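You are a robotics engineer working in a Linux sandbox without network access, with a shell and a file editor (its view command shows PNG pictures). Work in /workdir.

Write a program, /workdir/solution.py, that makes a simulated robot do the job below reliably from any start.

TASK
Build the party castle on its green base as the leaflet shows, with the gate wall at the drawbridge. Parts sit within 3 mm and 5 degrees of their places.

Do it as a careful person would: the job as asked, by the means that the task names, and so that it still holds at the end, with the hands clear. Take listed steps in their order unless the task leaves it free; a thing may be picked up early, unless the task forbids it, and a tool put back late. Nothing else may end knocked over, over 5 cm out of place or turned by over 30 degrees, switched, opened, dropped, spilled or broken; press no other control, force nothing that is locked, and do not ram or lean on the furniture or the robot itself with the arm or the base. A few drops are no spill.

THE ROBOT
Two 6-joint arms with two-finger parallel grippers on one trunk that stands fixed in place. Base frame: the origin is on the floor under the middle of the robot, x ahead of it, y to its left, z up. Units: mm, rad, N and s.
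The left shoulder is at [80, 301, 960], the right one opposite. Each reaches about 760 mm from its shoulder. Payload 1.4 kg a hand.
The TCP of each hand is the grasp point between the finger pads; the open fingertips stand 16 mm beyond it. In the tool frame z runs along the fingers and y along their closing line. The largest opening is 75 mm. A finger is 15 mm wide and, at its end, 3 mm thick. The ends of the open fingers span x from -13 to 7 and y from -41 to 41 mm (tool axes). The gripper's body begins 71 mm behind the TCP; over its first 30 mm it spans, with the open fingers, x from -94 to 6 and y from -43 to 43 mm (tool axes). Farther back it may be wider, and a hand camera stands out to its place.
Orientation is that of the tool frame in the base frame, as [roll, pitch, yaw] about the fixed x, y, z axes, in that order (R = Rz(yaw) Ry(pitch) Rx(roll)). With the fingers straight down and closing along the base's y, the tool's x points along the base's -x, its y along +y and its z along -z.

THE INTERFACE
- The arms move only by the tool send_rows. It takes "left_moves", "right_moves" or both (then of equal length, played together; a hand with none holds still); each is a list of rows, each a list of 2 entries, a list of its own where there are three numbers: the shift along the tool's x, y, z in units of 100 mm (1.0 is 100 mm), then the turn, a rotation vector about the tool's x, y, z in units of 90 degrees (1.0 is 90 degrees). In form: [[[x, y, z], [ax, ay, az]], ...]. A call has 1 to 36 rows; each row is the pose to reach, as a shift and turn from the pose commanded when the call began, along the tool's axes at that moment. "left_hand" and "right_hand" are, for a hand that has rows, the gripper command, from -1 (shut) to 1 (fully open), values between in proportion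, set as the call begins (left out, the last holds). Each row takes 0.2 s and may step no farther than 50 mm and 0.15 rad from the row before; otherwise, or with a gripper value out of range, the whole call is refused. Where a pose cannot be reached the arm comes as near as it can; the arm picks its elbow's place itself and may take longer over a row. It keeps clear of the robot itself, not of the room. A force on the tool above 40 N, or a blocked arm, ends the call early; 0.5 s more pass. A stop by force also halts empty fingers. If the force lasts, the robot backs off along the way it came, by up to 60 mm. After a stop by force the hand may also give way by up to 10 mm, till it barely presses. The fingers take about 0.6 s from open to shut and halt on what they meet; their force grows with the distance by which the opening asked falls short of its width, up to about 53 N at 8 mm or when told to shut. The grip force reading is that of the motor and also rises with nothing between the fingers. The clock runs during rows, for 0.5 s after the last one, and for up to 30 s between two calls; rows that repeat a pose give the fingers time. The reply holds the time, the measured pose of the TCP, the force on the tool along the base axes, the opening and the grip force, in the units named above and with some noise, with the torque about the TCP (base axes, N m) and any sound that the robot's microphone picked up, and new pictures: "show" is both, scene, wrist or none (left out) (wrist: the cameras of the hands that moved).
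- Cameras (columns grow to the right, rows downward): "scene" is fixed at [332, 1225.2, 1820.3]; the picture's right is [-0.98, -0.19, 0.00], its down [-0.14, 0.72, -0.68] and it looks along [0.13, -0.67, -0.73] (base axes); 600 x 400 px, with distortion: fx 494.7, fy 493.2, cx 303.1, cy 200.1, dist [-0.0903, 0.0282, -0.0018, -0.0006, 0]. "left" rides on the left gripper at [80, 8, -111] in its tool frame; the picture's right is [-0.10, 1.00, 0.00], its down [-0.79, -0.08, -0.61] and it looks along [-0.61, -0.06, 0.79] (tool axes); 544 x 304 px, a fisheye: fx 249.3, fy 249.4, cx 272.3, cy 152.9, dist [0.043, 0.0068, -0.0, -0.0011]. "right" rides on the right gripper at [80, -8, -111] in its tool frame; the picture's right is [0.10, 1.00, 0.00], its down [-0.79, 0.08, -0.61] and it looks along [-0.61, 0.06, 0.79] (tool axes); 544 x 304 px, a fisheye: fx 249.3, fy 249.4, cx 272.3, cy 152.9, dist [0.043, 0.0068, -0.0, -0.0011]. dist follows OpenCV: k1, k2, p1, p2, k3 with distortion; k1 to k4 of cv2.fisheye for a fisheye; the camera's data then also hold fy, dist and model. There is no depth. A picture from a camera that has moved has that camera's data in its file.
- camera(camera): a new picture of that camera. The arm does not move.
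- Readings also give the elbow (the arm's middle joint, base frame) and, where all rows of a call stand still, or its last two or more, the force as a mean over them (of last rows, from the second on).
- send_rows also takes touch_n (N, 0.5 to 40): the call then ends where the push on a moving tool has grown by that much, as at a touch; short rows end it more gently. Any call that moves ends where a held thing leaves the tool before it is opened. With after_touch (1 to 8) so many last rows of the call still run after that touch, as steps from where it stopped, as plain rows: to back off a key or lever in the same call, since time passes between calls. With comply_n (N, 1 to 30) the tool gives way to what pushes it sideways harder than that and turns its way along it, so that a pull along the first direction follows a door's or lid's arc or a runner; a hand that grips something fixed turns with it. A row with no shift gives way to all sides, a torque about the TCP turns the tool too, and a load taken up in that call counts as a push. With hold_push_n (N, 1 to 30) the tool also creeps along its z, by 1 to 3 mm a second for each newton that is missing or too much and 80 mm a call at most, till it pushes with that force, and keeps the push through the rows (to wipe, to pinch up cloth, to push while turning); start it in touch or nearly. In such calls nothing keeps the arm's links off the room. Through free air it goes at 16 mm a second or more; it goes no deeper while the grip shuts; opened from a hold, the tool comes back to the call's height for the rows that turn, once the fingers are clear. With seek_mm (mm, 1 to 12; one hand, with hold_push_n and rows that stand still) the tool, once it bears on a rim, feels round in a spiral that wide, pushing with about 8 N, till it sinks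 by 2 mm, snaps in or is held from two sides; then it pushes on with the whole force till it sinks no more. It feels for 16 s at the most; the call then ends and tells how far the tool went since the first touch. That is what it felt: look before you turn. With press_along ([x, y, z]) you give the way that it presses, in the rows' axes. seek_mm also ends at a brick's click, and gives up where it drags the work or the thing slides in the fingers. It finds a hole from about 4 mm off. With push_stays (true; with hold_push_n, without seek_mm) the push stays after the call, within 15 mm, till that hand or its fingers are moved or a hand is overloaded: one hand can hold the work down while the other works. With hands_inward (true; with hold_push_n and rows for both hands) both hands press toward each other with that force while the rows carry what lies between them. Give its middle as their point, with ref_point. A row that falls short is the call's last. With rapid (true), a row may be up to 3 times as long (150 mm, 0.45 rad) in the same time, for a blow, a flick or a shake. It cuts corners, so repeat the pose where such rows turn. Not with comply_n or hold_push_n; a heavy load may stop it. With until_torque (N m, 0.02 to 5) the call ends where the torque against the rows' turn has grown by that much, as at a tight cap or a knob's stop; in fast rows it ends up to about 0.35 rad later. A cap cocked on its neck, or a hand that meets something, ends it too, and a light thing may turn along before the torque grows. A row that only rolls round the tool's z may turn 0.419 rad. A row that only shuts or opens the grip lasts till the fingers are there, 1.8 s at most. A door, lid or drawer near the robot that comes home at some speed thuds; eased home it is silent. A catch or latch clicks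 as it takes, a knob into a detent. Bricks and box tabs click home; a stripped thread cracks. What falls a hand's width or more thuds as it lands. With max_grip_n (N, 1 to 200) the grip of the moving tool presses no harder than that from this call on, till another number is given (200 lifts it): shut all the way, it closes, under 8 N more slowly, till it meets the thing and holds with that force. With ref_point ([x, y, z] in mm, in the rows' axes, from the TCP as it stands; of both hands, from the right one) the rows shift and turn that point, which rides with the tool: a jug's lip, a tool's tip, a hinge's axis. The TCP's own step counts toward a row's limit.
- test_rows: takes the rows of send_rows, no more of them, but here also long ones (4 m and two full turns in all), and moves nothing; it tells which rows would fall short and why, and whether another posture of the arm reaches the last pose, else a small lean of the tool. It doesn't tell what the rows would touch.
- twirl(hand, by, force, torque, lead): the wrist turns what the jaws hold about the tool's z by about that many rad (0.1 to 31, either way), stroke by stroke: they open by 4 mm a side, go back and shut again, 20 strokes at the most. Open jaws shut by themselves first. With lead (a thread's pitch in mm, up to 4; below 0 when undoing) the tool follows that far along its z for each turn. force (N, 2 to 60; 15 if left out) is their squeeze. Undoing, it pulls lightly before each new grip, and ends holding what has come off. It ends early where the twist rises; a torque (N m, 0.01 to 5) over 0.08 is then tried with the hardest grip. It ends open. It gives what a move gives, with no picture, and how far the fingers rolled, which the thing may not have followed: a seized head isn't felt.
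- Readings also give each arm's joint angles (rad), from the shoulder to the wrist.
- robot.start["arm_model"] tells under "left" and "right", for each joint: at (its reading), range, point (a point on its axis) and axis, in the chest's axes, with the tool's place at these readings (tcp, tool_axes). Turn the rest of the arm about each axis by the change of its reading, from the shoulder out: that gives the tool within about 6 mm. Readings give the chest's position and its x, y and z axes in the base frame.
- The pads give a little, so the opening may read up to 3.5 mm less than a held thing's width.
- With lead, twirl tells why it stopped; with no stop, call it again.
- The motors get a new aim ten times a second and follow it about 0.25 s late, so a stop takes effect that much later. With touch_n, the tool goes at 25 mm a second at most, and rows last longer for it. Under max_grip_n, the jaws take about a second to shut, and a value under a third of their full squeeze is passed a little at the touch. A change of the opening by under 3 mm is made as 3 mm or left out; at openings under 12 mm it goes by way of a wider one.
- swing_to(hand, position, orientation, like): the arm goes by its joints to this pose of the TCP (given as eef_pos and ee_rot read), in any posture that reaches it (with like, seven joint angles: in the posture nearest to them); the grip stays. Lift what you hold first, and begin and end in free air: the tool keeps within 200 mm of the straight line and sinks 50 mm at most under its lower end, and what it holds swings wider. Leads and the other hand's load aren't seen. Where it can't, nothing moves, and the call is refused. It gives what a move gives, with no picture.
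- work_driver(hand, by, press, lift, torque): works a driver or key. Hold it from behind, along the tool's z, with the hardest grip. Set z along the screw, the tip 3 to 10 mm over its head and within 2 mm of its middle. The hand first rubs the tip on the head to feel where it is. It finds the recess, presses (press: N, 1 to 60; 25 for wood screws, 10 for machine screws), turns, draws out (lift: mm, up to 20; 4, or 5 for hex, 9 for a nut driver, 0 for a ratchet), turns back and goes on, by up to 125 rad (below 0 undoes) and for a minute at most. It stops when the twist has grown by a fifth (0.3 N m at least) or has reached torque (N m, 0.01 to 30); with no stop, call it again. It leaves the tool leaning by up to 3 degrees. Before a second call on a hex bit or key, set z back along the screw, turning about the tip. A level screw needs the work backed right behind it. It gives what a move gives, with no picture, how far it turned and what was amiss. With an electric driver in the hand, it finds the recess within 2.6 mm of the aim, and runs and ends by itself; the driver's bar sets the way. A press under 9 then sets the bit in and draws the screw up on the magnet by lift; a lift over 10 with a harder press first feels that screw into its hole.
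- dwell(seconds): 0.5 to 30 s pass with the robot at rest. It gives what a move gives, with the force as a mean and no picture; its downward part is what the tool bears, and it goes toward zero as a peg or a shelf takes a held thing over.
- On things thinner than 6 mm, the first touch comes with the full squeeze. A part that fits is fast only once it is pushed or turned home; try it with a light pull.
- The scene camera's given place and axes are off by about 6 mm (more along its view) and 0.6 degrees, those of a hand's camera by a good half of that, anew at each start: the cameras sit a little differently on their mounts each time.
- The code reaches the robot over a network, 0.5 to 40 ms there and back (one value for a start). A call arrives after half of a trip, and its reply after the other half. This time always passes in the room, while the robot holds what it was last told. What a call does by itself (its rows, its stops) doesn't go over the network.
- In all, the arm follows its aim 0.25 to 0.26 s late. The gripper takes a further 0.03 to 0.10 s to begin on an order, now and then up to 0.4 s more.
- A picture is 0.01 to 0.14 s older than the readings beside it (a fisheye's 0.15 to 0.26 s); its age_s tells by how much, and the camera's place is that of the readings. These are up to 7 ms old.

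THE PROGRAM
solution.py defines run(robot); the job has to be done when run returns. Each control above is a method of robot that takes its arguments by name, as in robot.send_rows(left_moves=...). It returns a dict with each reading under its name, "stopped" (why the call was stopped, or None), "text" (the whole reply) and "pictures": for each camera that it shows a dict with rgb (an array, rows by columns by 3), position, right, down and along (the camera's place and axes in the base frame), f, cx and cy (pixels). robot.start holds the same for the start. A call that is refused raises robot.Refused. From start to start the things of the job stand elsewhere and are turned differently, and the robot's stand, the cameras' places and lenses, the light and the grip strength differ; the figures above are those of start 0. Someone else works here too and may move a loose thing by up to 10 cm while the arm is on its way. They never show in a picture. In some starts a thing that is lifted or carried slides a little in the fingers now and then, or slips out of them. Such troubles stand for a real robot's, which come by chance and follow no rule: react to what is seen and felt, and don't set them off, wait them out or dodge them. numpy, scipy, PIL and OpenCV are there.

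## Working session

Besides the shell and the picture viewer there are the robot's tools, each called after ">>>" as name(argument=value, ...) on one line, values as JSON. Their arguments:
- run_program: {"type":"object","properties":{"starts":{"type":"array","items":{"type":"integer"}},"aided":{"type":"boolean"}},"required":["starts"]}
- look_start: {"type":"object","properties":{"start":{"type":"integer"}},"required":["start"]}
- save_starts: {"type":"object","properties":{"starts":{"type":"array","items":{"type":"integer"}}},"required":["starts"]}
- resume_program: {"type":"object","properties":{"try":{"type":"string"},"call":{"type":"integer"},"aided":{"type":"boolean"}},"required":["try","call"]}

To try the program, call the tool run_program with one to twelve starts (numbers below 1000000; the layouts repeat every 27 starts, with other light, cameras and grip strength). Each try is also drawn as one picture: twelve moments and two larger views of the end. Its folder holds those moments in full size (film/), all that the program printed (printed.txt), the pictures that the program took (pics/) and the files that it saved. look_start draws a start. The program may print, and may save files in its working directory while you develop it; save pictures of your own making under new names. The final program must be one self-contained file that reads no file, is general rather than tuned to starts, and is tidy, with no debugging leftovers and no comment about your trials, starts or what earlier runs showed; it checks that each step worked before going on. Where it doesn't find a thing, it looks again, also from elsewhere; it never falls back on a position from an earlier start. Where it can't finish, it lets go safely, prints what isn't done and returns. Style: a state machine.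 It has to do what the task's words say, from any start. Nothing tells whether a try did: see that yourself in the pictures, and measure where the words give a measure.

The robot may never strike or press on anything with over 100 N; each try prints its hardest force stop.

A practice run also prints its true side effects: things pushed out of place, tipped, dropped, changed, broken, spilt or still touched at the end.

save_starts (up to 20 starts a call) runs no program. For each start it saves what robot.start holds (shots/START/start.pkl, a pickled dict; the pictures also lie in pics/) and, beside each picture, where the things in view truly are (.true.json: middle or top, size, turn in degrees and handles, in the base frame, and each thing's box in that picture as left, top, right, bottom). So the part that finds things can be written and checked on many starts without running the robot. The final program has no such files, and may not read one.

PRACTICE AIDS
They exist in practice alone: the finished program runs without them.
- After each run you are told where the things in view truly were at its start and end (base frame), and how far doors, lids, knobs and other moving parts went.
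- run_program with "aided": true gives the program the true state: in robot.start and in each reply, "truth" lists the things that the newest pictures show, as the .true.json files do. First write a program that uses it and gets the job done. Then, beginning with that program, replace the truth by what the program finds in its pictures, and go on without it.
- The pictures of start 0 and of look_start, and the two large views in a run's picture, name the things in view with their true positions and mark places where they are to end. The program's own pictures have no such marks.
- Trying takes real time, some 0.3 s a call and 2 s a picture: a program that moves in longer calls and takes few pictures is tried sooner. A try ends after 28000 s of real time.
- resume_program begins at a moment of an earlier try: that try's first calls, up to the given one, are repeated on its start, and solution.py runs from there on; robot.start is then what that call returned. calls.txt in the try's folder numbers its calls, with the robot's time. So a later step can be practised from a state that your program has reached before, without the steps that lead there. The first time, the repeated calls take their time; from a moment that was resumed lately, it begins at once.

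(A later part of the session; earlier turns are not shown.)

```bash
cd /workdir && wc -l src/* dev/* && cat src/a_geometry.py src/b_shapes.py
```

```text
    102 src/a_geometry.py
    237 src/b_shapes.py
    240 src/c_vision.py
    128 src/d_arm.py
     81 src/e_calibration.py
    157 src/f_space.py
    126 src/g_driver.py
    216 src/i_finding.py
    181 src/j_planning.py
    123 src/y_workshop.py
     26 dev/base_lib.py
      5 dev/build.sh
     19 dev/c1.py
   1195 dev/cal.pkl
     12 dev/crop.py
      9 dev/env.py
     26 dev/f1.py
     12 dev/f2.py
     13 dev/f3.py
     51 dev/f4.py
     17 dev/fake.py
     14 dev/g1.py
     20 dev/k1.py
      9 dev/k2.py
     61 dev/keep.py
     64 dev/kin.py
      8 dev/l1.py
     12 dev/l2.py
    164 dev/lab.py
      2 dev/lb.sh
     75 dev/lib.py
     19 dev/m.py
     22 dev/m_cal.py
     19 dev/m_probe.py
     14 dev/m_survey.py
     11 dev/p1.py
     11 dev/p2.py
     18 dev/p3.py
     35 dev/p4.py
     18 dev/p5.py
     14 dev/p6.py
     12 dev/p7.py
     19 dev/plot.py
     18 dev/rec.py
  12626 dev/res.pkl
     14 dev/show.py
     20 dev/sim.py
     10 dev/t1.py
     11 dev/t2.py
      9 dev/t20.py
     12 dev/t21.py
      6 dev/t22.py
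      3 dev/t23.py
      9 dev/t24.py
     22 dev/t25.py
     14 dev/t26.py
     19 dev/t27.py
     18 dev/t28.py
      3 dev/t3.py
     20 dev/t4.py
     28 dev/t5.py
     14 dev/t6.py
     12 dev/t7.py
     32 dev/t8.py
     43 dev/t9.py
      8 dev/tile.py
      5 dev/txt.py
     43 dev/v1.py
     82 dev/v2.py
     34 dev/v3.py
     20 dev/v4.py
     16 dev/z1.py
  16788 total
"""Builds the party castle with two arms and their hand cameras.

Poses are 4 x 4 matrices in the base frame (mm, rad).
"""
import collections
import copy
import functools
import itertools
import math

import cv2
import numpy as np
from scipy.spatial import ConvexHull
from scipy.spatial.transform import Rotation

# ---------------------------------------------------------------- geometry

DEG = math.pi / 180
X, Y, Z = np.eye(3)


def rotation(vector):
    return cv2.Rodrigues(np.asarray(vector, float))[0]


def rotvec(matrix):
    sine = 0.5 * np.array([matrix[2, 1] - matrix[1, 2], matrix[0, 2] - matrix[2, 0], matrix[1, 0] - matrix[0, 1]])
    size, cosine = math.sqrt(sine @ sine), 0.5 * (matrix[0, 0] + matrix[1, 1] + matrix[2, 2] - 1)
    if size < 1e-4:
        return sine if cosine > 0 else Rotation.from_matrix(matrix).as_rotvec()
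    return sine * math.atan2(size, cosine) / size


def frame(position=(0, 0, 0), axes=None):
    pose = np.eye(4)
    pose[:3, 3] = position
    if axes is not None:
        pose[:3, :3] = axes
    return pose


def turn(axis, angle):
    return frame(axes=rotation(axis * angle))


def standing(x, y, z, yaw=0.0):
    return frame((x, y, z), rotation(Z * yaw))


def inverse(pose):
    return frame(-pose[:3, 3] @ pose[:3, :3], pose[:3, :3].T)


def apply(pose, points):
    return np.asarray(points, float) @ pose[:3, :3].T + pose[:3, 3]


def nudge(pose, step):
    """Shifts a pose and turns it about its own origin, both along the outer axes."""
    return frame(pose[:3, 3] + step[:3], rotation(step[3:]) @ pose[:3, :3])


def difference(pose, other):
    """The step that nudges `other` into `pose`."""
    return np.concatenate([pose[:3, 3] - other[:3, 3], rotvec(pose[:3, :3] @ other[:3, :3].T)])


def shifted(pose, shift):
    return frame(shift) @ pose


def norm(vectors):
    return np.sqrt((np.asarray(vectors) ** 2).sum(-1))


def unit(vectors):
    return vectors / (norm(vectors)[..., None] + 1e-12)


def cross(a, b):
    return a[..., [1, 2, 0]] * b[..., [2, 0, 1]] - a[..., [2, 0, 1]] * b[..., [1, 2, 0]]


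def wrap(angle, period=2 * math.pi):
    return (angle + period / 2) % period - period / 2


def yaw_of(pose):
    return math.atan2(pose[1, 0], pose[0, 0])


def lean_of(pose):
    return math.acos(min(1.0, max(-1.0, pose[2, 2])))


def along(start, end, spacing, trim=0.0):
    """Evenly spaced points on a segment."""
    length = norm(end - start)
    trim = min(trim, length / 2)
    count = max(1, round((length - 2 * trim) / spacing))
    shares = (trim + (np.arange(count) + 0.5) * (length - 2 * trim) / count) / length
    return start + shares[:, None] * (end - start)


# ---------------------------------------------------------------- shapes

# Colours as log(red / green) and log(blue / green), how far they may be washed out or deepened
# (as shares of that), how far they may stray sideways, and the range of their brightness.
PAINTS = {
    "green": (-0.66, -0.74, 0.45, 2.5, 0.30, 10, 300),
    "brown": (0.52, -0.42, 0.65, 2.0, 0.20, 10, 300),
    "purple": (0.42, 0.76, 0.45, 2.0, 0.22, 10, 300),
    "blue": (-0.60, 0.52, 0.50, 2.5, 0.25, 10, 300),
    "pink": (0.55, 0.28, 0.50, 2.0, 0.17, 30, 300),
    "yellow": (0.15, -1.05, 0.62, 2.0, 0.20, 45, 300),
    "wood": (0.17, -0.40, 0.62, 1.6, 0.11, 45, 300),
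    "cream": (0.05, -0.15, 0.15, 1.75, 0.10, 65, 300),
    "grey": (-0.03, 0.07, -0.4, 3.5, 0.10, 65, 300),
    "black": (0.01, -0.01, -12.0, 12.0, 0.15, -10, 95),
    "board": (0.19, -0.07, 0.3, 2.0, 0.10, 15, 130),
}
PAINT_NAMES = list(PAINTS)
PAINT_TABLE = np.array(list(PAINTS.values()), np.float32)
OUTLINE, DARKER = -1, -2  # what lies beyond an edge, where that is not a paint


class Solid:
    """A convex piece of a thing."""

    def __init__(self, corners, paint=None, bevel=0.0):
        self.corners = np.asarray(corners, float)
        self.paint, self.bevel = paint, bevel
        self.hull = ConvexHull(self.corners)
        self.planes = np.unique(self.hull.equations.round(5), axis=0)

    def edges(self):
        """Yields the ends of each edge and the normals of its two faces."""
        hull = self.hull
        for i, neighbours in enumerate(hull.neighbors):
            for k, j in enumerate(neighbours):
                first, second = hull.equations[i, :3], hull.equations[j, :3]
                if j > i and first @ second < 0.9999:
                    yield *self.corners[np.delete(hull.simplices[i], k)], first, second

    def skin(self, spacing):
        """Points all over the surface, with their normals."""
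        points, normals = [], []
        for simplex, plane in zip(self.hull.simplices, self.hull.equations):
            a, b, c = self.corners[simplex]
            n = math.ceil(max(norm(a - b), norm(b - c), norm(c - a)) / spacing * 1.5)
            shares = np.array([(i, j, n - i - j) for i in range(n + 1) for j in range(n + 1 - i)]) / n
            points.append(shares @ [a, b, c])
            normals.append(np.tile(plane[:3], (len(shares), 1)))
        points, normals = np.vstack(points), np.vstack(normals)
        kept = np.unique(np.round(points / spacing), axis=0, return_index=True)[1]
        return points[kept], normals[kept]


def box(xs, ys, zs, paint=None, bevel=0.0):
    return Solid(list(itertools.product(xs, ys, zs)), paint, bevel)


def circle(radius, z, count):
    return [(radius * math.cos(a), radius * math.sin(a), z) for a in np.arange(count) * 2 * math.pi / count]


def turned(profile, count, paint=None):
    return Solid([corner for radius, z in profile for corner in circle(radius, z, count)], paint)


class Mark:
    """Lines on a face, running anticlockwise round a patch of paint, or with that paint on their left."""

    def __init__(self, corners, normal, inside, beyond, closed=True):
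        corners = np.asarray(corners, float)
        self.lines = list(zip(corners, np.roll(corners, -1, 0)))[:None if closed else -1]
        self.normal, self.inside, self.beyond = np.asarray(normal, float), inside, beyond


class Shape:
    """A rigid thing: solids that hide and obstruct, and the edges by which it is found in pictures."""

    def __init__(self, solids, marks=(), spacing=2.5, hull=None):
        """The outline is that of the painted solids, or that of `hull` if one is given."""
        self.solids = solids
        self.corners = np.vstack([solid.corners for solid in solids])
        self.centre = (self.corners.min(0) + self.corners.max(0)) / 2
        self.radius = norm(self.corners - self.centre).max()
        self.planes = np.vstack([solid.planes for solid in solids]).astype(np.float32)
        self.starts = np.cumsum([0] + [len(solid.planes) for solid in solids[:-1]])
        rows = []
        for solid in [hull] if hull else solids:
            if solid.paint:
                rows += [self.edge_rows(a, b, first, second, solid.bevel, solid.paint, OUTLINE, spacing)
                         for a, b, first, second in solid.edges()]
        for mark in marks:
            rows += [self.edge_rows(a, b, mark.normal, mark.normal, 0, mark.inside, mark.beyond, spacing)
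                     for a, b in mark.lines]
        self.edges = np.vstack(rows) if rows else np.zeros((0, 15))

    @staticmethod
    def edge_rows(start, end, first, second, bevel, inside, beyond, spacing):
        points = along(start, end, spacing, 1.0)
        paints = [PAINT_NAMES.index(paint) if paint in PAINTS else paint for paint in (inside, beyond)]
        common = np.concatenate([unit(end - start), first, second, [bevel], paints])
        return np.hstack([points, np.tile(common, (len(points), 1))])

    def distance(self, points):
        """How far points lie outside (a little short near corners); negative inside."""
        heights = self.planes[:, :3] @ np.asarray(points, np.float32).T + self.planes[:, 3:]
        return np.maximum.reduceat(heights, self.starts).min(0)

    def hides(self, eye, points, grow=0.0):
        """Whether the shape, grown by so much, lies between the eye and each point."""
        rays = points - eye
        share = np.clip((rays @ (self.centre - eye)) / (rays * rays).sum(1), 0, 1)
        near = norm(eye + share[:, None] * rays - self.centre) < self.radius + 2 * abs(grow)
        hidden = np.zeros(len(points), bool)
        if near.any():
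            height = (self.planes[:, :3] @ eye + self.planes[:, 3] - grow).astype(np.float32)[:, None]
            slope = self.planes[:, :3] @ rays[near].astype(np.float32).T
            crossing = -height / np.where(abs(slope) < 1e-6, 1e-6, slope)
            enter = np.maximum.reduceat(np.where(slope <= -1e-6, crossing, 0), self.starts)
            leave = np.minimum.reduceat(np.where(slope <= -1e-6, 1, crossing), self.starts)
            hidden[near] = (np.maximum(enter, 0) < np.minimum(leave, 1)).any(0)
        return hidden

    def visible_edges(self, eye):
        """Edge points that the eye sees: places, directions, outward directions and the paints on both sides."""
        rays = unit(self.edges[:, :3] - eye)
        first, second = (self.edges[:, 6:9] * rays).sum(1), (self.edges[:, 9:12] * rays).sum(1)
        outline = self.edges[:, 14] == OUTLINE
        kept = np.where(outline, first * second < 0, first < -0.2) & (abs((self.edges[:, 3:6] * rays).sum(1)) < 0.96)
        rows, rays, outline = self.edges[kept], rays[kept], outline[kept]
        normals = rows[:, 6:9] + rows[:, 9:12]
        outward = unit(cross(rays, rows[:, 3:6]))
        outward[outline] *= np.sign((outward * normals).sum(1))[outline, None]
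        points = rows[:, :3] + rows[:, 12:13] * (outward - normals)
        beside = rows[:, :3] + 1.0 * outward + 400 * rays
        kept = ~self.hides(eye, np.where(outline[:, None], beside, points - 1.5 * rays))
        return points[kept], rows[kept, 3:6], outward[kept], rows[kept, 13:15].astype(int)


def rectangle(xs, ys, z=0.0):
    return [(xs[0], ys[0], z), (xs[1], ys[0], z), (xs[1], ys[1], z), (xs[0], ys[1], z)]


# The castle as the leaflet shows it, in the frame of the base's top; the drawbridge points along -y.
SOCKETS = [(-70, -65), (70, -65), (70, 75), (-70, 75)]
SOCKET_HALF, SOCKET_DEPTH, BASE_HEIGHT = 22.7, 8.0, 18.0
TOWER_HALF, TOWER_HEIGHT, PEG_HEIGHT = 22.0, 100.0, 10.0
GROOVE_HALF, GROOVE_DEPTH = 4.0, 6.0
WINDOW_MIDDLE, WINDOW_HALF, WINDOW_HEIGHTS = 13.0, 3.0, (66.0, 84.0)
WALL_HALF, WALL_THICK, WALL_HEIGHT, GATE_HEIGHT = 53.0, 6.0, 62.0, 78.0
MERLON, MERLON_HEIGHT = 106 / 7, 8.0
ROOF_RADIUS, ROOF_SKIRT, ROOF_HEIGHT, ROOF_TOP, ROOF_HOLE = 27.0, 13.0, 54.0, 6.75, 3.8
POLE_RADIUS, FLAG_HEIGHT, PENNANT_LENGTH, PENNANT_HEIGHT = 2.5, 62.0, 34.5, 22.0

# The boards that the walls and the flags come on, in frames on the table under their middles.
BOARD_HEIGHT, BOARD_ROW = 9.0, (-93, -31, 31, 93)
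RACK_PLACES = [standing(x, 55, BOARD_HEIGHT, -math.pi / 2) for x in BOARD_ROW]
STAND_PLACES = [standing(x, -80, 7, -math.pi / 2) for x in BOARD_ROW]

# The leaflet leans back from its lower edge, which lies along y; it is known by two of its green pictures.
PAGE = turn(Y, 30 * DEG) @ turn(Z, -math.pi / 2) @ turn(X, math.pi / 2)
PAGE_PATCHES = [rectangle((106.5, 195), (15, 109)), [(-197, 188, 0), (-143, 162, 0), (-106, 193, 0), (-158, 213, 0)]]


def base_shape():
    marks = [Mark(rectangle((x - SOCKET_HALF, x + SOCKET_HALF), (y - SOCKET_HALF, y + SOCKET_HALF))[::-1],
                  Z, "green", DARKER) for x, y in SOCKETS]
    marks.append(Mark(np.roll(rectangle((-18, 18), (-108.5, -69)), -1, 0), Z, "brown", "green", closed=False))
    xs, ys, heights = (-105, 105), (-110, 110), (-BASE_HEIGHT, 0)
    (left, front), (right, back) = SOCKETS[0], SOCKETS[2]

    def strips(low, first, second, high):
        return [(low, first - SOCKET_HALF), (first + SOCKET_HALF, second - SOCKET_HALF), (second + SOCKET_HALF, high)]

    solids = [box(xs, ys, (-BASE_HEIGHT, -SOCKET_DEPTH))]
    solids += [box(strip, ys, heights) for strip in strips(xs[0], left, right, xs[1])]
    solids += [box(xs, strip, heights) for strip in strips(ys[0], front, back, ys[1])]
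    return Shape(solids, marks, spacing=3.5, hull=box(xs, ys, heights, "green", 0.5))


def tower_shape():
    core, heights = TOWER_HALF - GROOVE_DEPTH, (0, TOWER_HEIGHT)
    top = TOWER_HEIGHT + PEG_HEIGHT
    solids = [box((-core, core), (-core, core), heights),
              turned([(6, TOWER_HEIGHT), (6, top - 1.5), (4.5, top)], 16)]
    marks = []
    for x, y in itertools.product((-1, 1), repeat=2):
        solids.append(box((x * GROOVE_HALF, x * TOWER_HALF), (y * GROOVE_HALF, y * TOWER_HALF), heights, "cream", 0.5))
    for quarter in range(4):
        face = turn(Z, quarter * math.pi / 2) @ frame((0, -TOWER_HALF, 0)) @ turn(X, math.pi / 2)
        for side in (-1, 1):
            window = rectangle((side * WINDOW_MIDDLE - WINDOW_HALF, side * WINDOW_MIDDLE + WINDOW_HALF), WINDOW_HEIGHTS)
            marks.append(Mark(apply(face, window), face[:3, 2], "purple", "cream"))
            rim = [(side * GROOVE_HALF, TOWER_HEIGHT - 2, 0), (side * GROOVE_HALF, 2, 0)][::side]
            marks.append(Mark(apply(face, rim), face[:3, 2], "cream", DARKER, closed=False))
    return Shape(solids, marks)


def wall_shape(height, paint):
    faces, top = (-WALL_THICK / 2, WALL_THICK / 2), height - MERLON_HEIGHT
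    solids = [box((-WALL_HALF, WALL_HALF), faces, (0, top), paint, 0.4)]
    for left in np.linspace(-WALL_HALF, WALL_HALF - MERLON, 4):
        solids.append(box((left, left + MERLON), faces, (top - 2, height), paint, 0.4))
    return Shape(solids)


def roof_shape(paint):
    cone = turned([(ROOF_RADIUS, 0), (ROOF_RADIUS, ROOF_SKIRT), (ROOF_TOP, ROOF_HEIGHT)], 40, paint)
    return Shape([cone], [Mark(circle(ROOF_HOLE, ROOF_HEIGHT, 12)[::-1], Z, paint, DARKER)])


def flag_shape():
    outline = [(POLE_RADIUS, FLAG_HEIGHT - PENNANT_HEIGHT), (PENNANT_LENGTH, FLAG_HEIGHT - PENNANT_HEIGHT / 2),
               (POLE_RADIUS, FLAG_HEIGHT)]
    pennant = Solid([(x, y, z) for x, z in outline for y in (-1.5, 1.5)], "yellow")
    return Shape([turned([(POLE_RADIUS, 0), (POLE_RADIUS, FLAG_HEIGHT)], 16, "wood"), pennant], spacing=1.5)


def board_shape(fittings):
    return Shape([box((-139, 139), (-134, 134), (0, BOARD_HEIGHT), "board"), *fittings], spacing=5.0)


def leaflet_shape():
    corners = apply(PAGE, rectangle((-210, 210), (0, 297)))
    return Shape([Solid(np.vstack([corners, corners * [1, 1, 0]]))],
                 [Mark(apply(PAGE, patch), PAGE[:3, 2], "green", "cream") for patch in PAGE_PATCHES], spacing=3.0)


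SHAPES = {
    "rack": board_shape([box((x - 13, x + 13), (y - 8, y + 8), (0, 21)) for x in BOARD_ROW for y in (20, 90)]),
    "stand": board_shape([box((-115, 115), (-92, -68), (BOARD_HEIGHT, 27), "wood")]), "leaflet": leaflet_shape(),
    "base": base_shape(), "tower": tower_shape(), "flag": flag_shape(),
    "wall": wall_shape(WALL_HEIGHT, "grey"), "gate": wall_shape(GATE_HEIGHT, "pink"),
    "blue roof": roof_shape("blue"), "purple roof": roof_shape("purple"),
}
```

```bash
cd /workdir && cat src/c_vision.py src/d_arm.py
```

```text
# ---------------------------------------------------------------- pictures and fitting


def ramp(values, level, width):
    return np.clip((values - level) / width + 0.5, 0, 1)


def likeness(colours, paint):
    """How much colours look like a paint (a row of PAINT_TABLE, or one for each), from 0 to 1."""
    red, blue, least, most, stray, darkest, brightest = np.moveaxis(paint, -1, 0)
    logs = np.log(np.maximum(colours, 0) + 4)
    a, b = logs[..., 0] - logs[..., 1], logs[..., 2] - logs[..., 1]
    size = np.hypot(red, blue)
    depth, aside = (a * red + b * blue) / size, abs(a * blue - b * red) / size
    light = (colours[..., 0] + colours[..., 1] + colours[..., 2]) / 3
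    soft = 0.04 + 0.2 * size
    return (ramp(depth, least * size, soft) * ramp(-depth, -most * size, soft) * ramp(-aside, -stray, 0.7 * stray)
            * ramp(light, darkest, 20) * ramp(-light, -brightest, 30))


class Body:
    """A shape, or a camera, at a pose."""

    def __init__(self, pose, shape=None):
        self.pose, self.shape = pose, shape

    def hides(self, eye, points, grow=0.0):
        back = inverse(self.pose)
        return self.shape.hides(apply(back, eye), apply(back, points), grow)

    def distance(self, points):
        return self.shape.distance((points - self.pose[:3, 3]) @ self.pose[:3, :3])

    @property
    def centre(self):
        return apply(self.pose, self.shape.centre)

    @property
    def corners(self):
        return apply(self.pose, self.shape.corners)


def camera_pose(picture):
    left, _, right = np.linalg.svd(np.array([picture["right"], picture["down"], picture["along"]], float).T)
    return frame(picture["position"], left @ right)


class Camera(Body):
    """A hand's fisheye camera at a pose; `gripper` is the hand in the camera's own frame."""

    def __init__(self, picture, pose, gripper, screens=()):
        super().__init__(pose)
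        self.size = np.array(np.shape(picture["rgb"])[1::-1])
        self.focal = np.array([picture["f"], picture["fy"]])
        self.middle = np.array([picture["cx"], picture["cy"]])
        self.lens = np.asarray(picture["dist"], float)
        self.gripper, self.screens = gripper, list(screens)

    def stretch(self, angle):
        square = angle * angle
        return 1 + square * (self.lens[0] + square * (self.lens[1] + square * (self.lens[2] + square * self.lens[3])))

    def project(self, points):
        local = (np.asarray(points, float) - self.pose[:3, 3]) @ self.pose[:3, :3]
        radius = np.hypot(local[..., 0], local[..., 1]) + 1e-9
        angle = np.minimum(np.arctan2(radius, local[..., 2]), 1.6)
        return local[..., :2] * (angle * self.stretch(angle) / radius)[..., None] * self.focal + self.middle

    def local_rays(self, pixels):
        flat = (np.asarray(pixels, float) - self.middle) / self.focal
        radius = angle = norm(flat) + 1e-12
        for _ in range(5):
            angle = radius / self.stretch(angle)
        return np.concatenate([flat * (np.sin(angle) / radius)[..., None], np.cos(angle)[..., None]], -1)

    def rays(self, pixels):
        return self.local_rays(pixels) @ self.pose[:3, :3].T

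    def on_level(self, pixels, height):
        rays = self.rays(pixels)
        return self.pose[:3, 3] + rays * ((height - self.pose[2, 3]) / np.minimum(rays[..., 2], -1e-3))[..., None]

    def contains(self, pixels, border=3):
        inside = ((pixels > border) & (pixels < self.size - 1 - border)).all(-1)
        return inside & (norm(pixels - self.middle) < 1.08 * self.focal[0])

    def unhidden(self, points, others, grow=2.0):
        """Which points are in the picture with none of the other bodies in front."""
        seen = self.contains(self.project(points))
        eye = self.pose[:3, 3]
        short = points - unit(points - eye) * 2 * grow
        for body in itertools.chain([Body(self.pose @ self.gripper.pose, self.gripper.shape)], self.screens, others):
            if seen.any():
                seen[seen] = ~body.hides(eye, short[seen], grow)
        return seen


class View(Camera):
    """A hand camera's picture, balanced on the gripper's grey."""

    def __init__(self, picture, pose, gripper, screens=()):
        super().__init__(picture, pose, gripper, screens)
        rgb = np.asarray(picture["rgb"], np.float32)
        grey = rgb[-22:-4, 215:330].mean((0, 1)) + 4
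        self.image = cv2.GaussianBlur(rgb * (grey.mean() / grey), (0, 0), 0.6)

    def open_pixels(self):
        """The pixels that the camera's own hand leaves free."""
        mask = np.zeros(self.image.shape[:2], np.uint8)
        for solid in self.gripper.shape.solids:
            outline = self.project(apply(self.pose @ self.gripper.pose, solid.skin(15)[0]))
            cv2.fillConvexPoly(mask, cv2.convexHull(np.round(outline).astype(np.int32)), 1)
        return cv2.dilate(mask, np.ones((7, 7))) == 0

    def shows(self, points):
        pixels = self.project(points)
        columns, rows = np.moveaxis(np.clip(np.round(pixels), 0, self.size - 1).astype(int), -1, 0)
        return self.contains(pixels) & self.open_pixels[rows, columns]

    def colours(self, pixels):
        pixels = np.asarray(pixels, np.float32)
        return cv2.remap(self.image, pixels[..., 0], pixels[..., 1], cv2.INTER_CUBIC, borderMode=cv2.BORDER_REPLICATE)


class Sighting:
    """The edges of one body in one picture: where they should be, and where they are found."""

    def __init__(self, view, body, others=()):
        self.view, self.body = view, body
        eye = apply(inverse(body.pose), view.pose[:3, 3])
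        edges = body.shape.visible_edges(eye)
        seen = view.unhidden(apply(body.pose, edges[0]), [other for other in others if other is not body])
        self.points, self.directions, self.outward, self.paints = (values[seen] for values in edges)
        self.found = np.zeros(len(self.points), bool)
        self.normals = np.zeros((len(self.points), 3))

    def search(self, reach):
        """Looks across each edge, up to `reach` pixels to either side, for the step in colour that belongs to it."""
        if not len(self.points):
            return
        view, pose = self.view, self.body.pose
        pixels, ahead, outside = view.project(apply(pose, [self.points, self.points + 0.1 * self.directions,
                                                           self.points + 0.1 * self.outward]))
        tangent = unit(ahead - pixels)
        across = tangent[:, ::-1] * [1, -1]
        across *= np.sign(((outside - pixels) * across).sum(1))[:, None]
        steps = np.arange(-reach - 2.5, reach + 2.6, 0.5)
        lines = pixels[:, None] + steps[:, None] * across[:, None]
        colours = (view.colours(lines + 0.6 * tangent[:, None]) + view.colours(lines - 0.6 * tangent[:, None])) / 2
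        slope = norm(colours[:, 2:] - colours[:, :-2])[:, 3:-3]
        inner, outer, steps = colours[:, :-8], colours[:, 8:], steps[4:-4]
        inside, beyond = self.paints[:, :1], self.paints[:, 1:]
        fitting = np.where(beyond == OUTLINE, 1 - 0.7 * likeness(outer, PAINT_TABLE[inside]),
                           np.where(beyond == DARKER, ramp(inner[..., 1] / (outer[..., 1] + 1), 1.1, 0.12),
                                    0.3 + 0.7 * likeness(outer, PAINT_TABLE[beyond])))
        merit = likeness(inner, PAINT_TABLE[inside]) * fitting * np.minimum(slope / 12, 1)
        peaks = (slope[:, 1:-1] >= slope[:, 2:]) & (slope[:, 1:-1] > slope[:, :-2]) & (merit[:, 1:-1] > 0.2)
        merit = merit[:, 1:-1] * peaks * np.exp(-(steps[1:-1] / (reach + 1)) ** 2)
        rows, best = np.arange(len(merit)), merit.argmax(1) + 1
        before, peak, after = (slope[rows, best + k] for k in (-1, 0, 1))
        offset = steps[best] + 0.25 * (before - after) / np.minimum(before - 2 * peak + after, -1e-6)
        edge = pixels + across * np.clip(offset, -reach - 1, reach + 1)[:, None]
        self.found = (merit[rows, best - 1] > 0) & view.contains(edge)
        rays = view.local_rays(edge)
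        normals = unit(cross(rays, view.local_rays(edge + tangent)))
        self.normals = normals * np.sign((normals * (view.local_rays(edge + across) - rays)).sum(1))[:, None]

    def misses(self):
        """The misses in pixels at the edges found, and how they change with steps of the body and of the camera."""
        points = apply(self.body.pose, self.points[self.found])
        rays = points - self.view.pose[:3, 3]
        normals = self.normals[self.found] @ self.view.pose[:3, :3].T * (self.view.focal[0] / norm(rays))[:, None]
        return ((normals * rays).sum(1), np.hstack([normals, cross(points - self.body.pose[:3, 3], normals)]),
                -np.hstack([normals, cross(rays, normals)]))

    def agreeing(self, limit=1.0):
        return int((abs(self.misses()[0]) < limit).sum())


def spread(shift, angle):
    """The weight matrix for standard errors in mm and in degrees, each one number or three."""
    return np.diag(np.concatenate([np.broadcast_to(shift, 3), np.broadcast_to(angle, 3) * DEG]) ** -2.0)


class Belief:
    """What is known of a body's pose beforehand, by itself or relative to another body."""

    def __init__(self, body, weight, pose=None, anchor=None):
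        self.body, self.weight, self.anchor = body, weight, anchor
        self.pose = body.pose if pose is None else pose

    def miss(self):
        """The miss, and how it changes with a step of each body that it ties."""
        if self.anchor is None:
            return difference(self.body.pose, self.pose), [(self.body, np.eye(6))]
        lever = -np.eye(6)
        lever[:3, 3:] = cross(np.eye(3), self.body.pose[:3, 3] - self.anchor.pose[:3, 3])
        return difference(self.body.pose, self.anchor.pose @ self.pose), [(self.body, np.eye(6)), (self.anchor, lever)]


def adjust(sightings, beliefs, scale):
    """Moves the bodies that have beliefs so that the edges found fit best; returns each one's covariance."""
    bodies = list(dict.fromkeys(belief.body for belief in beliefs))
    slots = {body: slice(6 * i, 6 * i + 6) for i, body in enumerate(bodies)}
    for _ in range(3):
        normal, gradient = np.zeros((6 * len(bodies),) * 2), np.zeros(6 * len(bodies))
        terms = []
        for belief in beliefs:
            miss, slopes = belief.miss()
            terms.append((miss, [(body, slope, belief.weight @ slope) for body, slope in slopes]))
        for sighting in sightings:
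            miss, by_body, by_view = sighting.misses()
            weight = (1 / (1 + (miss / scale) ** 2) / (1.5 * scale) ** 2)[:, None]
            terms.append((miss, [(sighting.body, by_body, weight * by_body), (sighting.view, by_view, weight * by_view)]))
        for miss, slopes in terms:
            slopes = [entry for entry in slopes if entry[0] in slots]
            for body, _, weighted in slopes:
                gradient[slots[body]] += weighted.T @ miss
                for other, slope, _ in slopes:
                    normal[slots[body], slots[other]] += weighted.T @ slope
        covariance = np.linalg.inv(normal)
        step = -covariance @ gradient
        for body, slot in slots.items():
            body.pose = nudge(body.pose, step[slot])
    return {body: covariance[slot, slot] for body, slot in slots.items()}


def fit(views, bodies, beliefs, others=(), reaches=(8, 4, 2, 1.5)):
    """Fits bodies (and cameras) to pictures, from coarse to fine; returns the sightings and the covariances."""
    everything = list(dict.fromkeys([*bodies, *others]))
    for stage, reach in enumerate(reaches):
        if stage == 0 or reaches[stage - 1] > 3:
            sightings = [Sighting(view, body, everything) for view in views for body in bodies]
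        for sighting in sightings:
            sighting.search(reach)
        covariances = adjust(sightings, beliefs, max(0.35, reach / 4))
    return sightings, covariances


# ---------------------------------------------------------------- the arms' build

SIDES = {"left": 1, "right": -1}
SHOULDER_OUT, UPPER_ARM, FOREARM, ELBOW_BEND, WRIST_DROP = 20.0, 264.0, math.hypot(245, 60), math.atan2(60, 245), 74.0
WRIST_TO_TCP = np.array([44.0, 0.0, 166.3])
LOWEST = np.array([-2.583, -1.536, 0.035, -1.536, 0.035, -2.059])
HIGHEST = np.array([3.019, 2.059, 3.054, 1.536, 3.107, 2.059])
DOWN = np.diag([-1.0, 1.0, -1.0])
FULL_OPENING = 75.0


def turns(axis, angles):
    """Rotation matrices about a base axis (0, 1 or 2), one for each angle."""
    i, j = (axis + 1) % 3, (axis + 2) % 3
    matrices = np.zeros(np.shape(angles) + (3, 3))
    matrices[..., axis, axis] = 1
    matrices[..., i, i] = matrices[..., j, j] = np.cos(angles)
    matrices[..., j, i] = np.sin(angles)
    matrices[..., i, j] = -np.sin(angles)
    return matrices


def tool_axes(heading, tilt):
    """Fingers leaning out from straight down by `tilt`, toward `heading`."""
    return turns(2, heading) @ turns(1, -np.asarray(tilt)) @ DOWN


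def hub(sign):
    return np.array([60.0, 300.0 * sign, 960.0])


def links(sign, joints):
    """The tool's pose and the places of shoulder, elbow, wrist pitch and wrist roll, for one or many postures."""
    q = np.moveaxis(np.asarray(joints, float), -1, 0)
    swing = turns(2, -sign * q[0])
    pitched = swing @ turns(1, q[1] + q[2] + q[3] - math.pi)
    shoulder = hub(sign) + SHOULDER_OUT * swing[..., 0]
    elbow = shoulder + UPPER_ARM * (swing @ turns(1, q[1]))[..., 2]
    pitch = elbow + FOREARM * (swing @ turns(1, q[1] + q[2] - ELBOW_BEND))[..., 2]
    roll = pitch - WRIST_DROP * pitched[..., 2]
    tool = np.zeros(q.shape[1:] + (4, 4))
    tool[..., :3, :3] = pitched @ turns(0, sign * (q[4] - math.pi / 2)) @ turns(2, sign * q[5]) @ DOWN
    tool[..., :3, 3] = roll + tool[..., :3, :3] @ WRIST_TO_TCP
    tool[..., 3, 3] = 1
    return tool, np.stack([shoulder, elbow, pitch, roll], -2)


def forward(sign, joints):
    return links(sign, joints)[0]


def backward(sign, tool):
    """The joint angles for one or many tool poses; NaN where the arm is too short."""
    axes = tool[..., :3, :3]
    roll = tool[..., :3, 3] - axes @ WRIST_TO_TCP - hub(sign)
    swing = np.arctan2(roll[..., 1], roll[..., 0])
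    local = turns(2, -swing) @ axes @ DOWN
    pitch = np.arctan2(local[..., 0, 2], local[..., 2, 2])
    out = np.hypot(roll[..., 0], roll[..., 1]) - SHOULDER_OUT + WRIST_DROP * np.sin(pitch)
    up = roll[..., 2] + WRIST_DROP * np.cos(pitch)
    cosine = (out * out + up * up - UPPER_ARM ** 2 - FOREARM ** 2) / (2 * UPPER_ARM * FOREARM)
    bend = np.where(abs(cosine) < 1, np.arccos(np.clip(cosine, -1, 1)), np.nan)
    shoulder = np.arctan2(out, up) - np.arctan2(FOREARM * np.sin(bend), UPPER_ARM + FOREARM * np.cos(bend))
    elbow = bend + ELBOW_BEND
    return np.stack([-sign * swing, shoulder, elbow, pitch + math.pi - shoulder - elbow,
                     sign * np.arcsin(np.clip(-local[..., 1, 2], -1, 1)) + math.pi / 2,
                     sign * np.arctan2(local[..., 1, 0], local[..., 1, 1])], -1)


def leeway(joints):
    """How far postures are from joint limits, a straight elbow and a locked wrist, in rad; negative if out of reach."""
    lowest = LOWEST + [0, 0, ELBOW_BEND + 0.15, 0, 0.2, 0]
    highest = HIGHEST - [0, 0, 0, 0, 0.2, 0]
    return np.nan_to_num(np.minimum(joints - lowest, highest - joints).min(-1), nan=-1.0)


def weight_torques(sign, joints):
    """Roughly the torque that the arm's own weight puts on each joint, in N m."""
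    tool, places = links(sign, joints)
    shoulder, elbow, pitch, roll = np.moveaxis(places, -2, 0)
    fingers, level = tool[..., :3, 2], turns(2, -sign * np.asarray(joints)[..., 0])[..., 1]
    masses = [(1.2, (shoulder + elbow) / 2), (0.8, (elbow + pitch) / 2), (0.45, (pitch + roll) / 2),
              (1.1, roll + 58 * fingers)]
    hinges = [(shoulder, level), (elbow, level), (pitch, level), (roll, sign * cross(level, unit(pitch - roll)))]
    torques = [sum(-9.81e-3 * mass * cross(axis, middle - place)[..., 2] for mass, middle in masses[i:])
               for i, (place, axis) in enumerate(hinges)]
    return np.stack([0 * torques[0], *torques, 0 * torques[0]], -1)


def finger_solids(sign, opening):
    """One finger, from sections at its depths: (z, far edge's x, pad's recess, thickness)."""
    sections = [(16, -5.8, -0.2, 2.75), (-11.2, -29.7, 0.93, 7.5), (-30, -46.3, 1.7, 15.25), (-51, -65, 2.5, 23.9),
                (-72, -94, 2.5, 24.5)]
    rings = [[(x, sign * (opening / 2 + y), z) for x, y in ((6.15, recess), (6.15, thick), (far, recess), (far, recess + 1))]
             for z, far, recess, thick in sections]
    heel = [(x, sign * (opening / 2 + y), z) for x in (6.15, -48) for y in (2.5, 24) for z in (-54, -72)]
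    return [Solid(rings[0] + rings[1], "black"), Solid(rings[1] + rings[2], "black"),
            Solid(rings[2] + rings[3]), Solid(rings[3] + rings[4] + heel)]


@functools.lru_cache(maxsize=None)
def hand_shape(opening):
    """The gripper in its tool frame, open by so many (whole) mm."""
    rails = box((-94, 6), (-43, 43), (-101, -73))
    rack = box((-10, 6), (-41, 41), (-76, -62))
    return Shape([*finger_solids(1, opening), *finger_solids(-1, opening), rails, rack], spacing=2.0)


@functools.lru_cache(maxsize=None)
def wrist_shape(sign):
    """What lies behind the gripper, in its tool frame: the motor housing, and the camera on its stick."""
    housing = Solid(np.add(circle(32, -101, 8) + circle(32, -196, 8), (-44, 0, 0)))
    camera = box((67, 93), (8 * sign - 13, 8 * sign + 13), (-128, -100))
    return Shape([housing, camera, box((-10, 70), (8 * sign - 7, 8 * sign + 7), (-130, -103))])


@functools.lru_cache(maxsize=None)
def limb_shape(length, radius):
    return Shape([turned([(radius / 2, -radius), (radius, -radius / 3), (radius, length + radius / 3),
                          (radius / 2, length + radius)], 8)])


def limb(start, end, radius):
    """A body round the line between two joints."""
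    way = unit(end - start)
    return Body(frame(start, rotation(unit(cross(Z, way)) * math.acos(way[2]))), limb_shape(round(norm(end - start)), radius))
```

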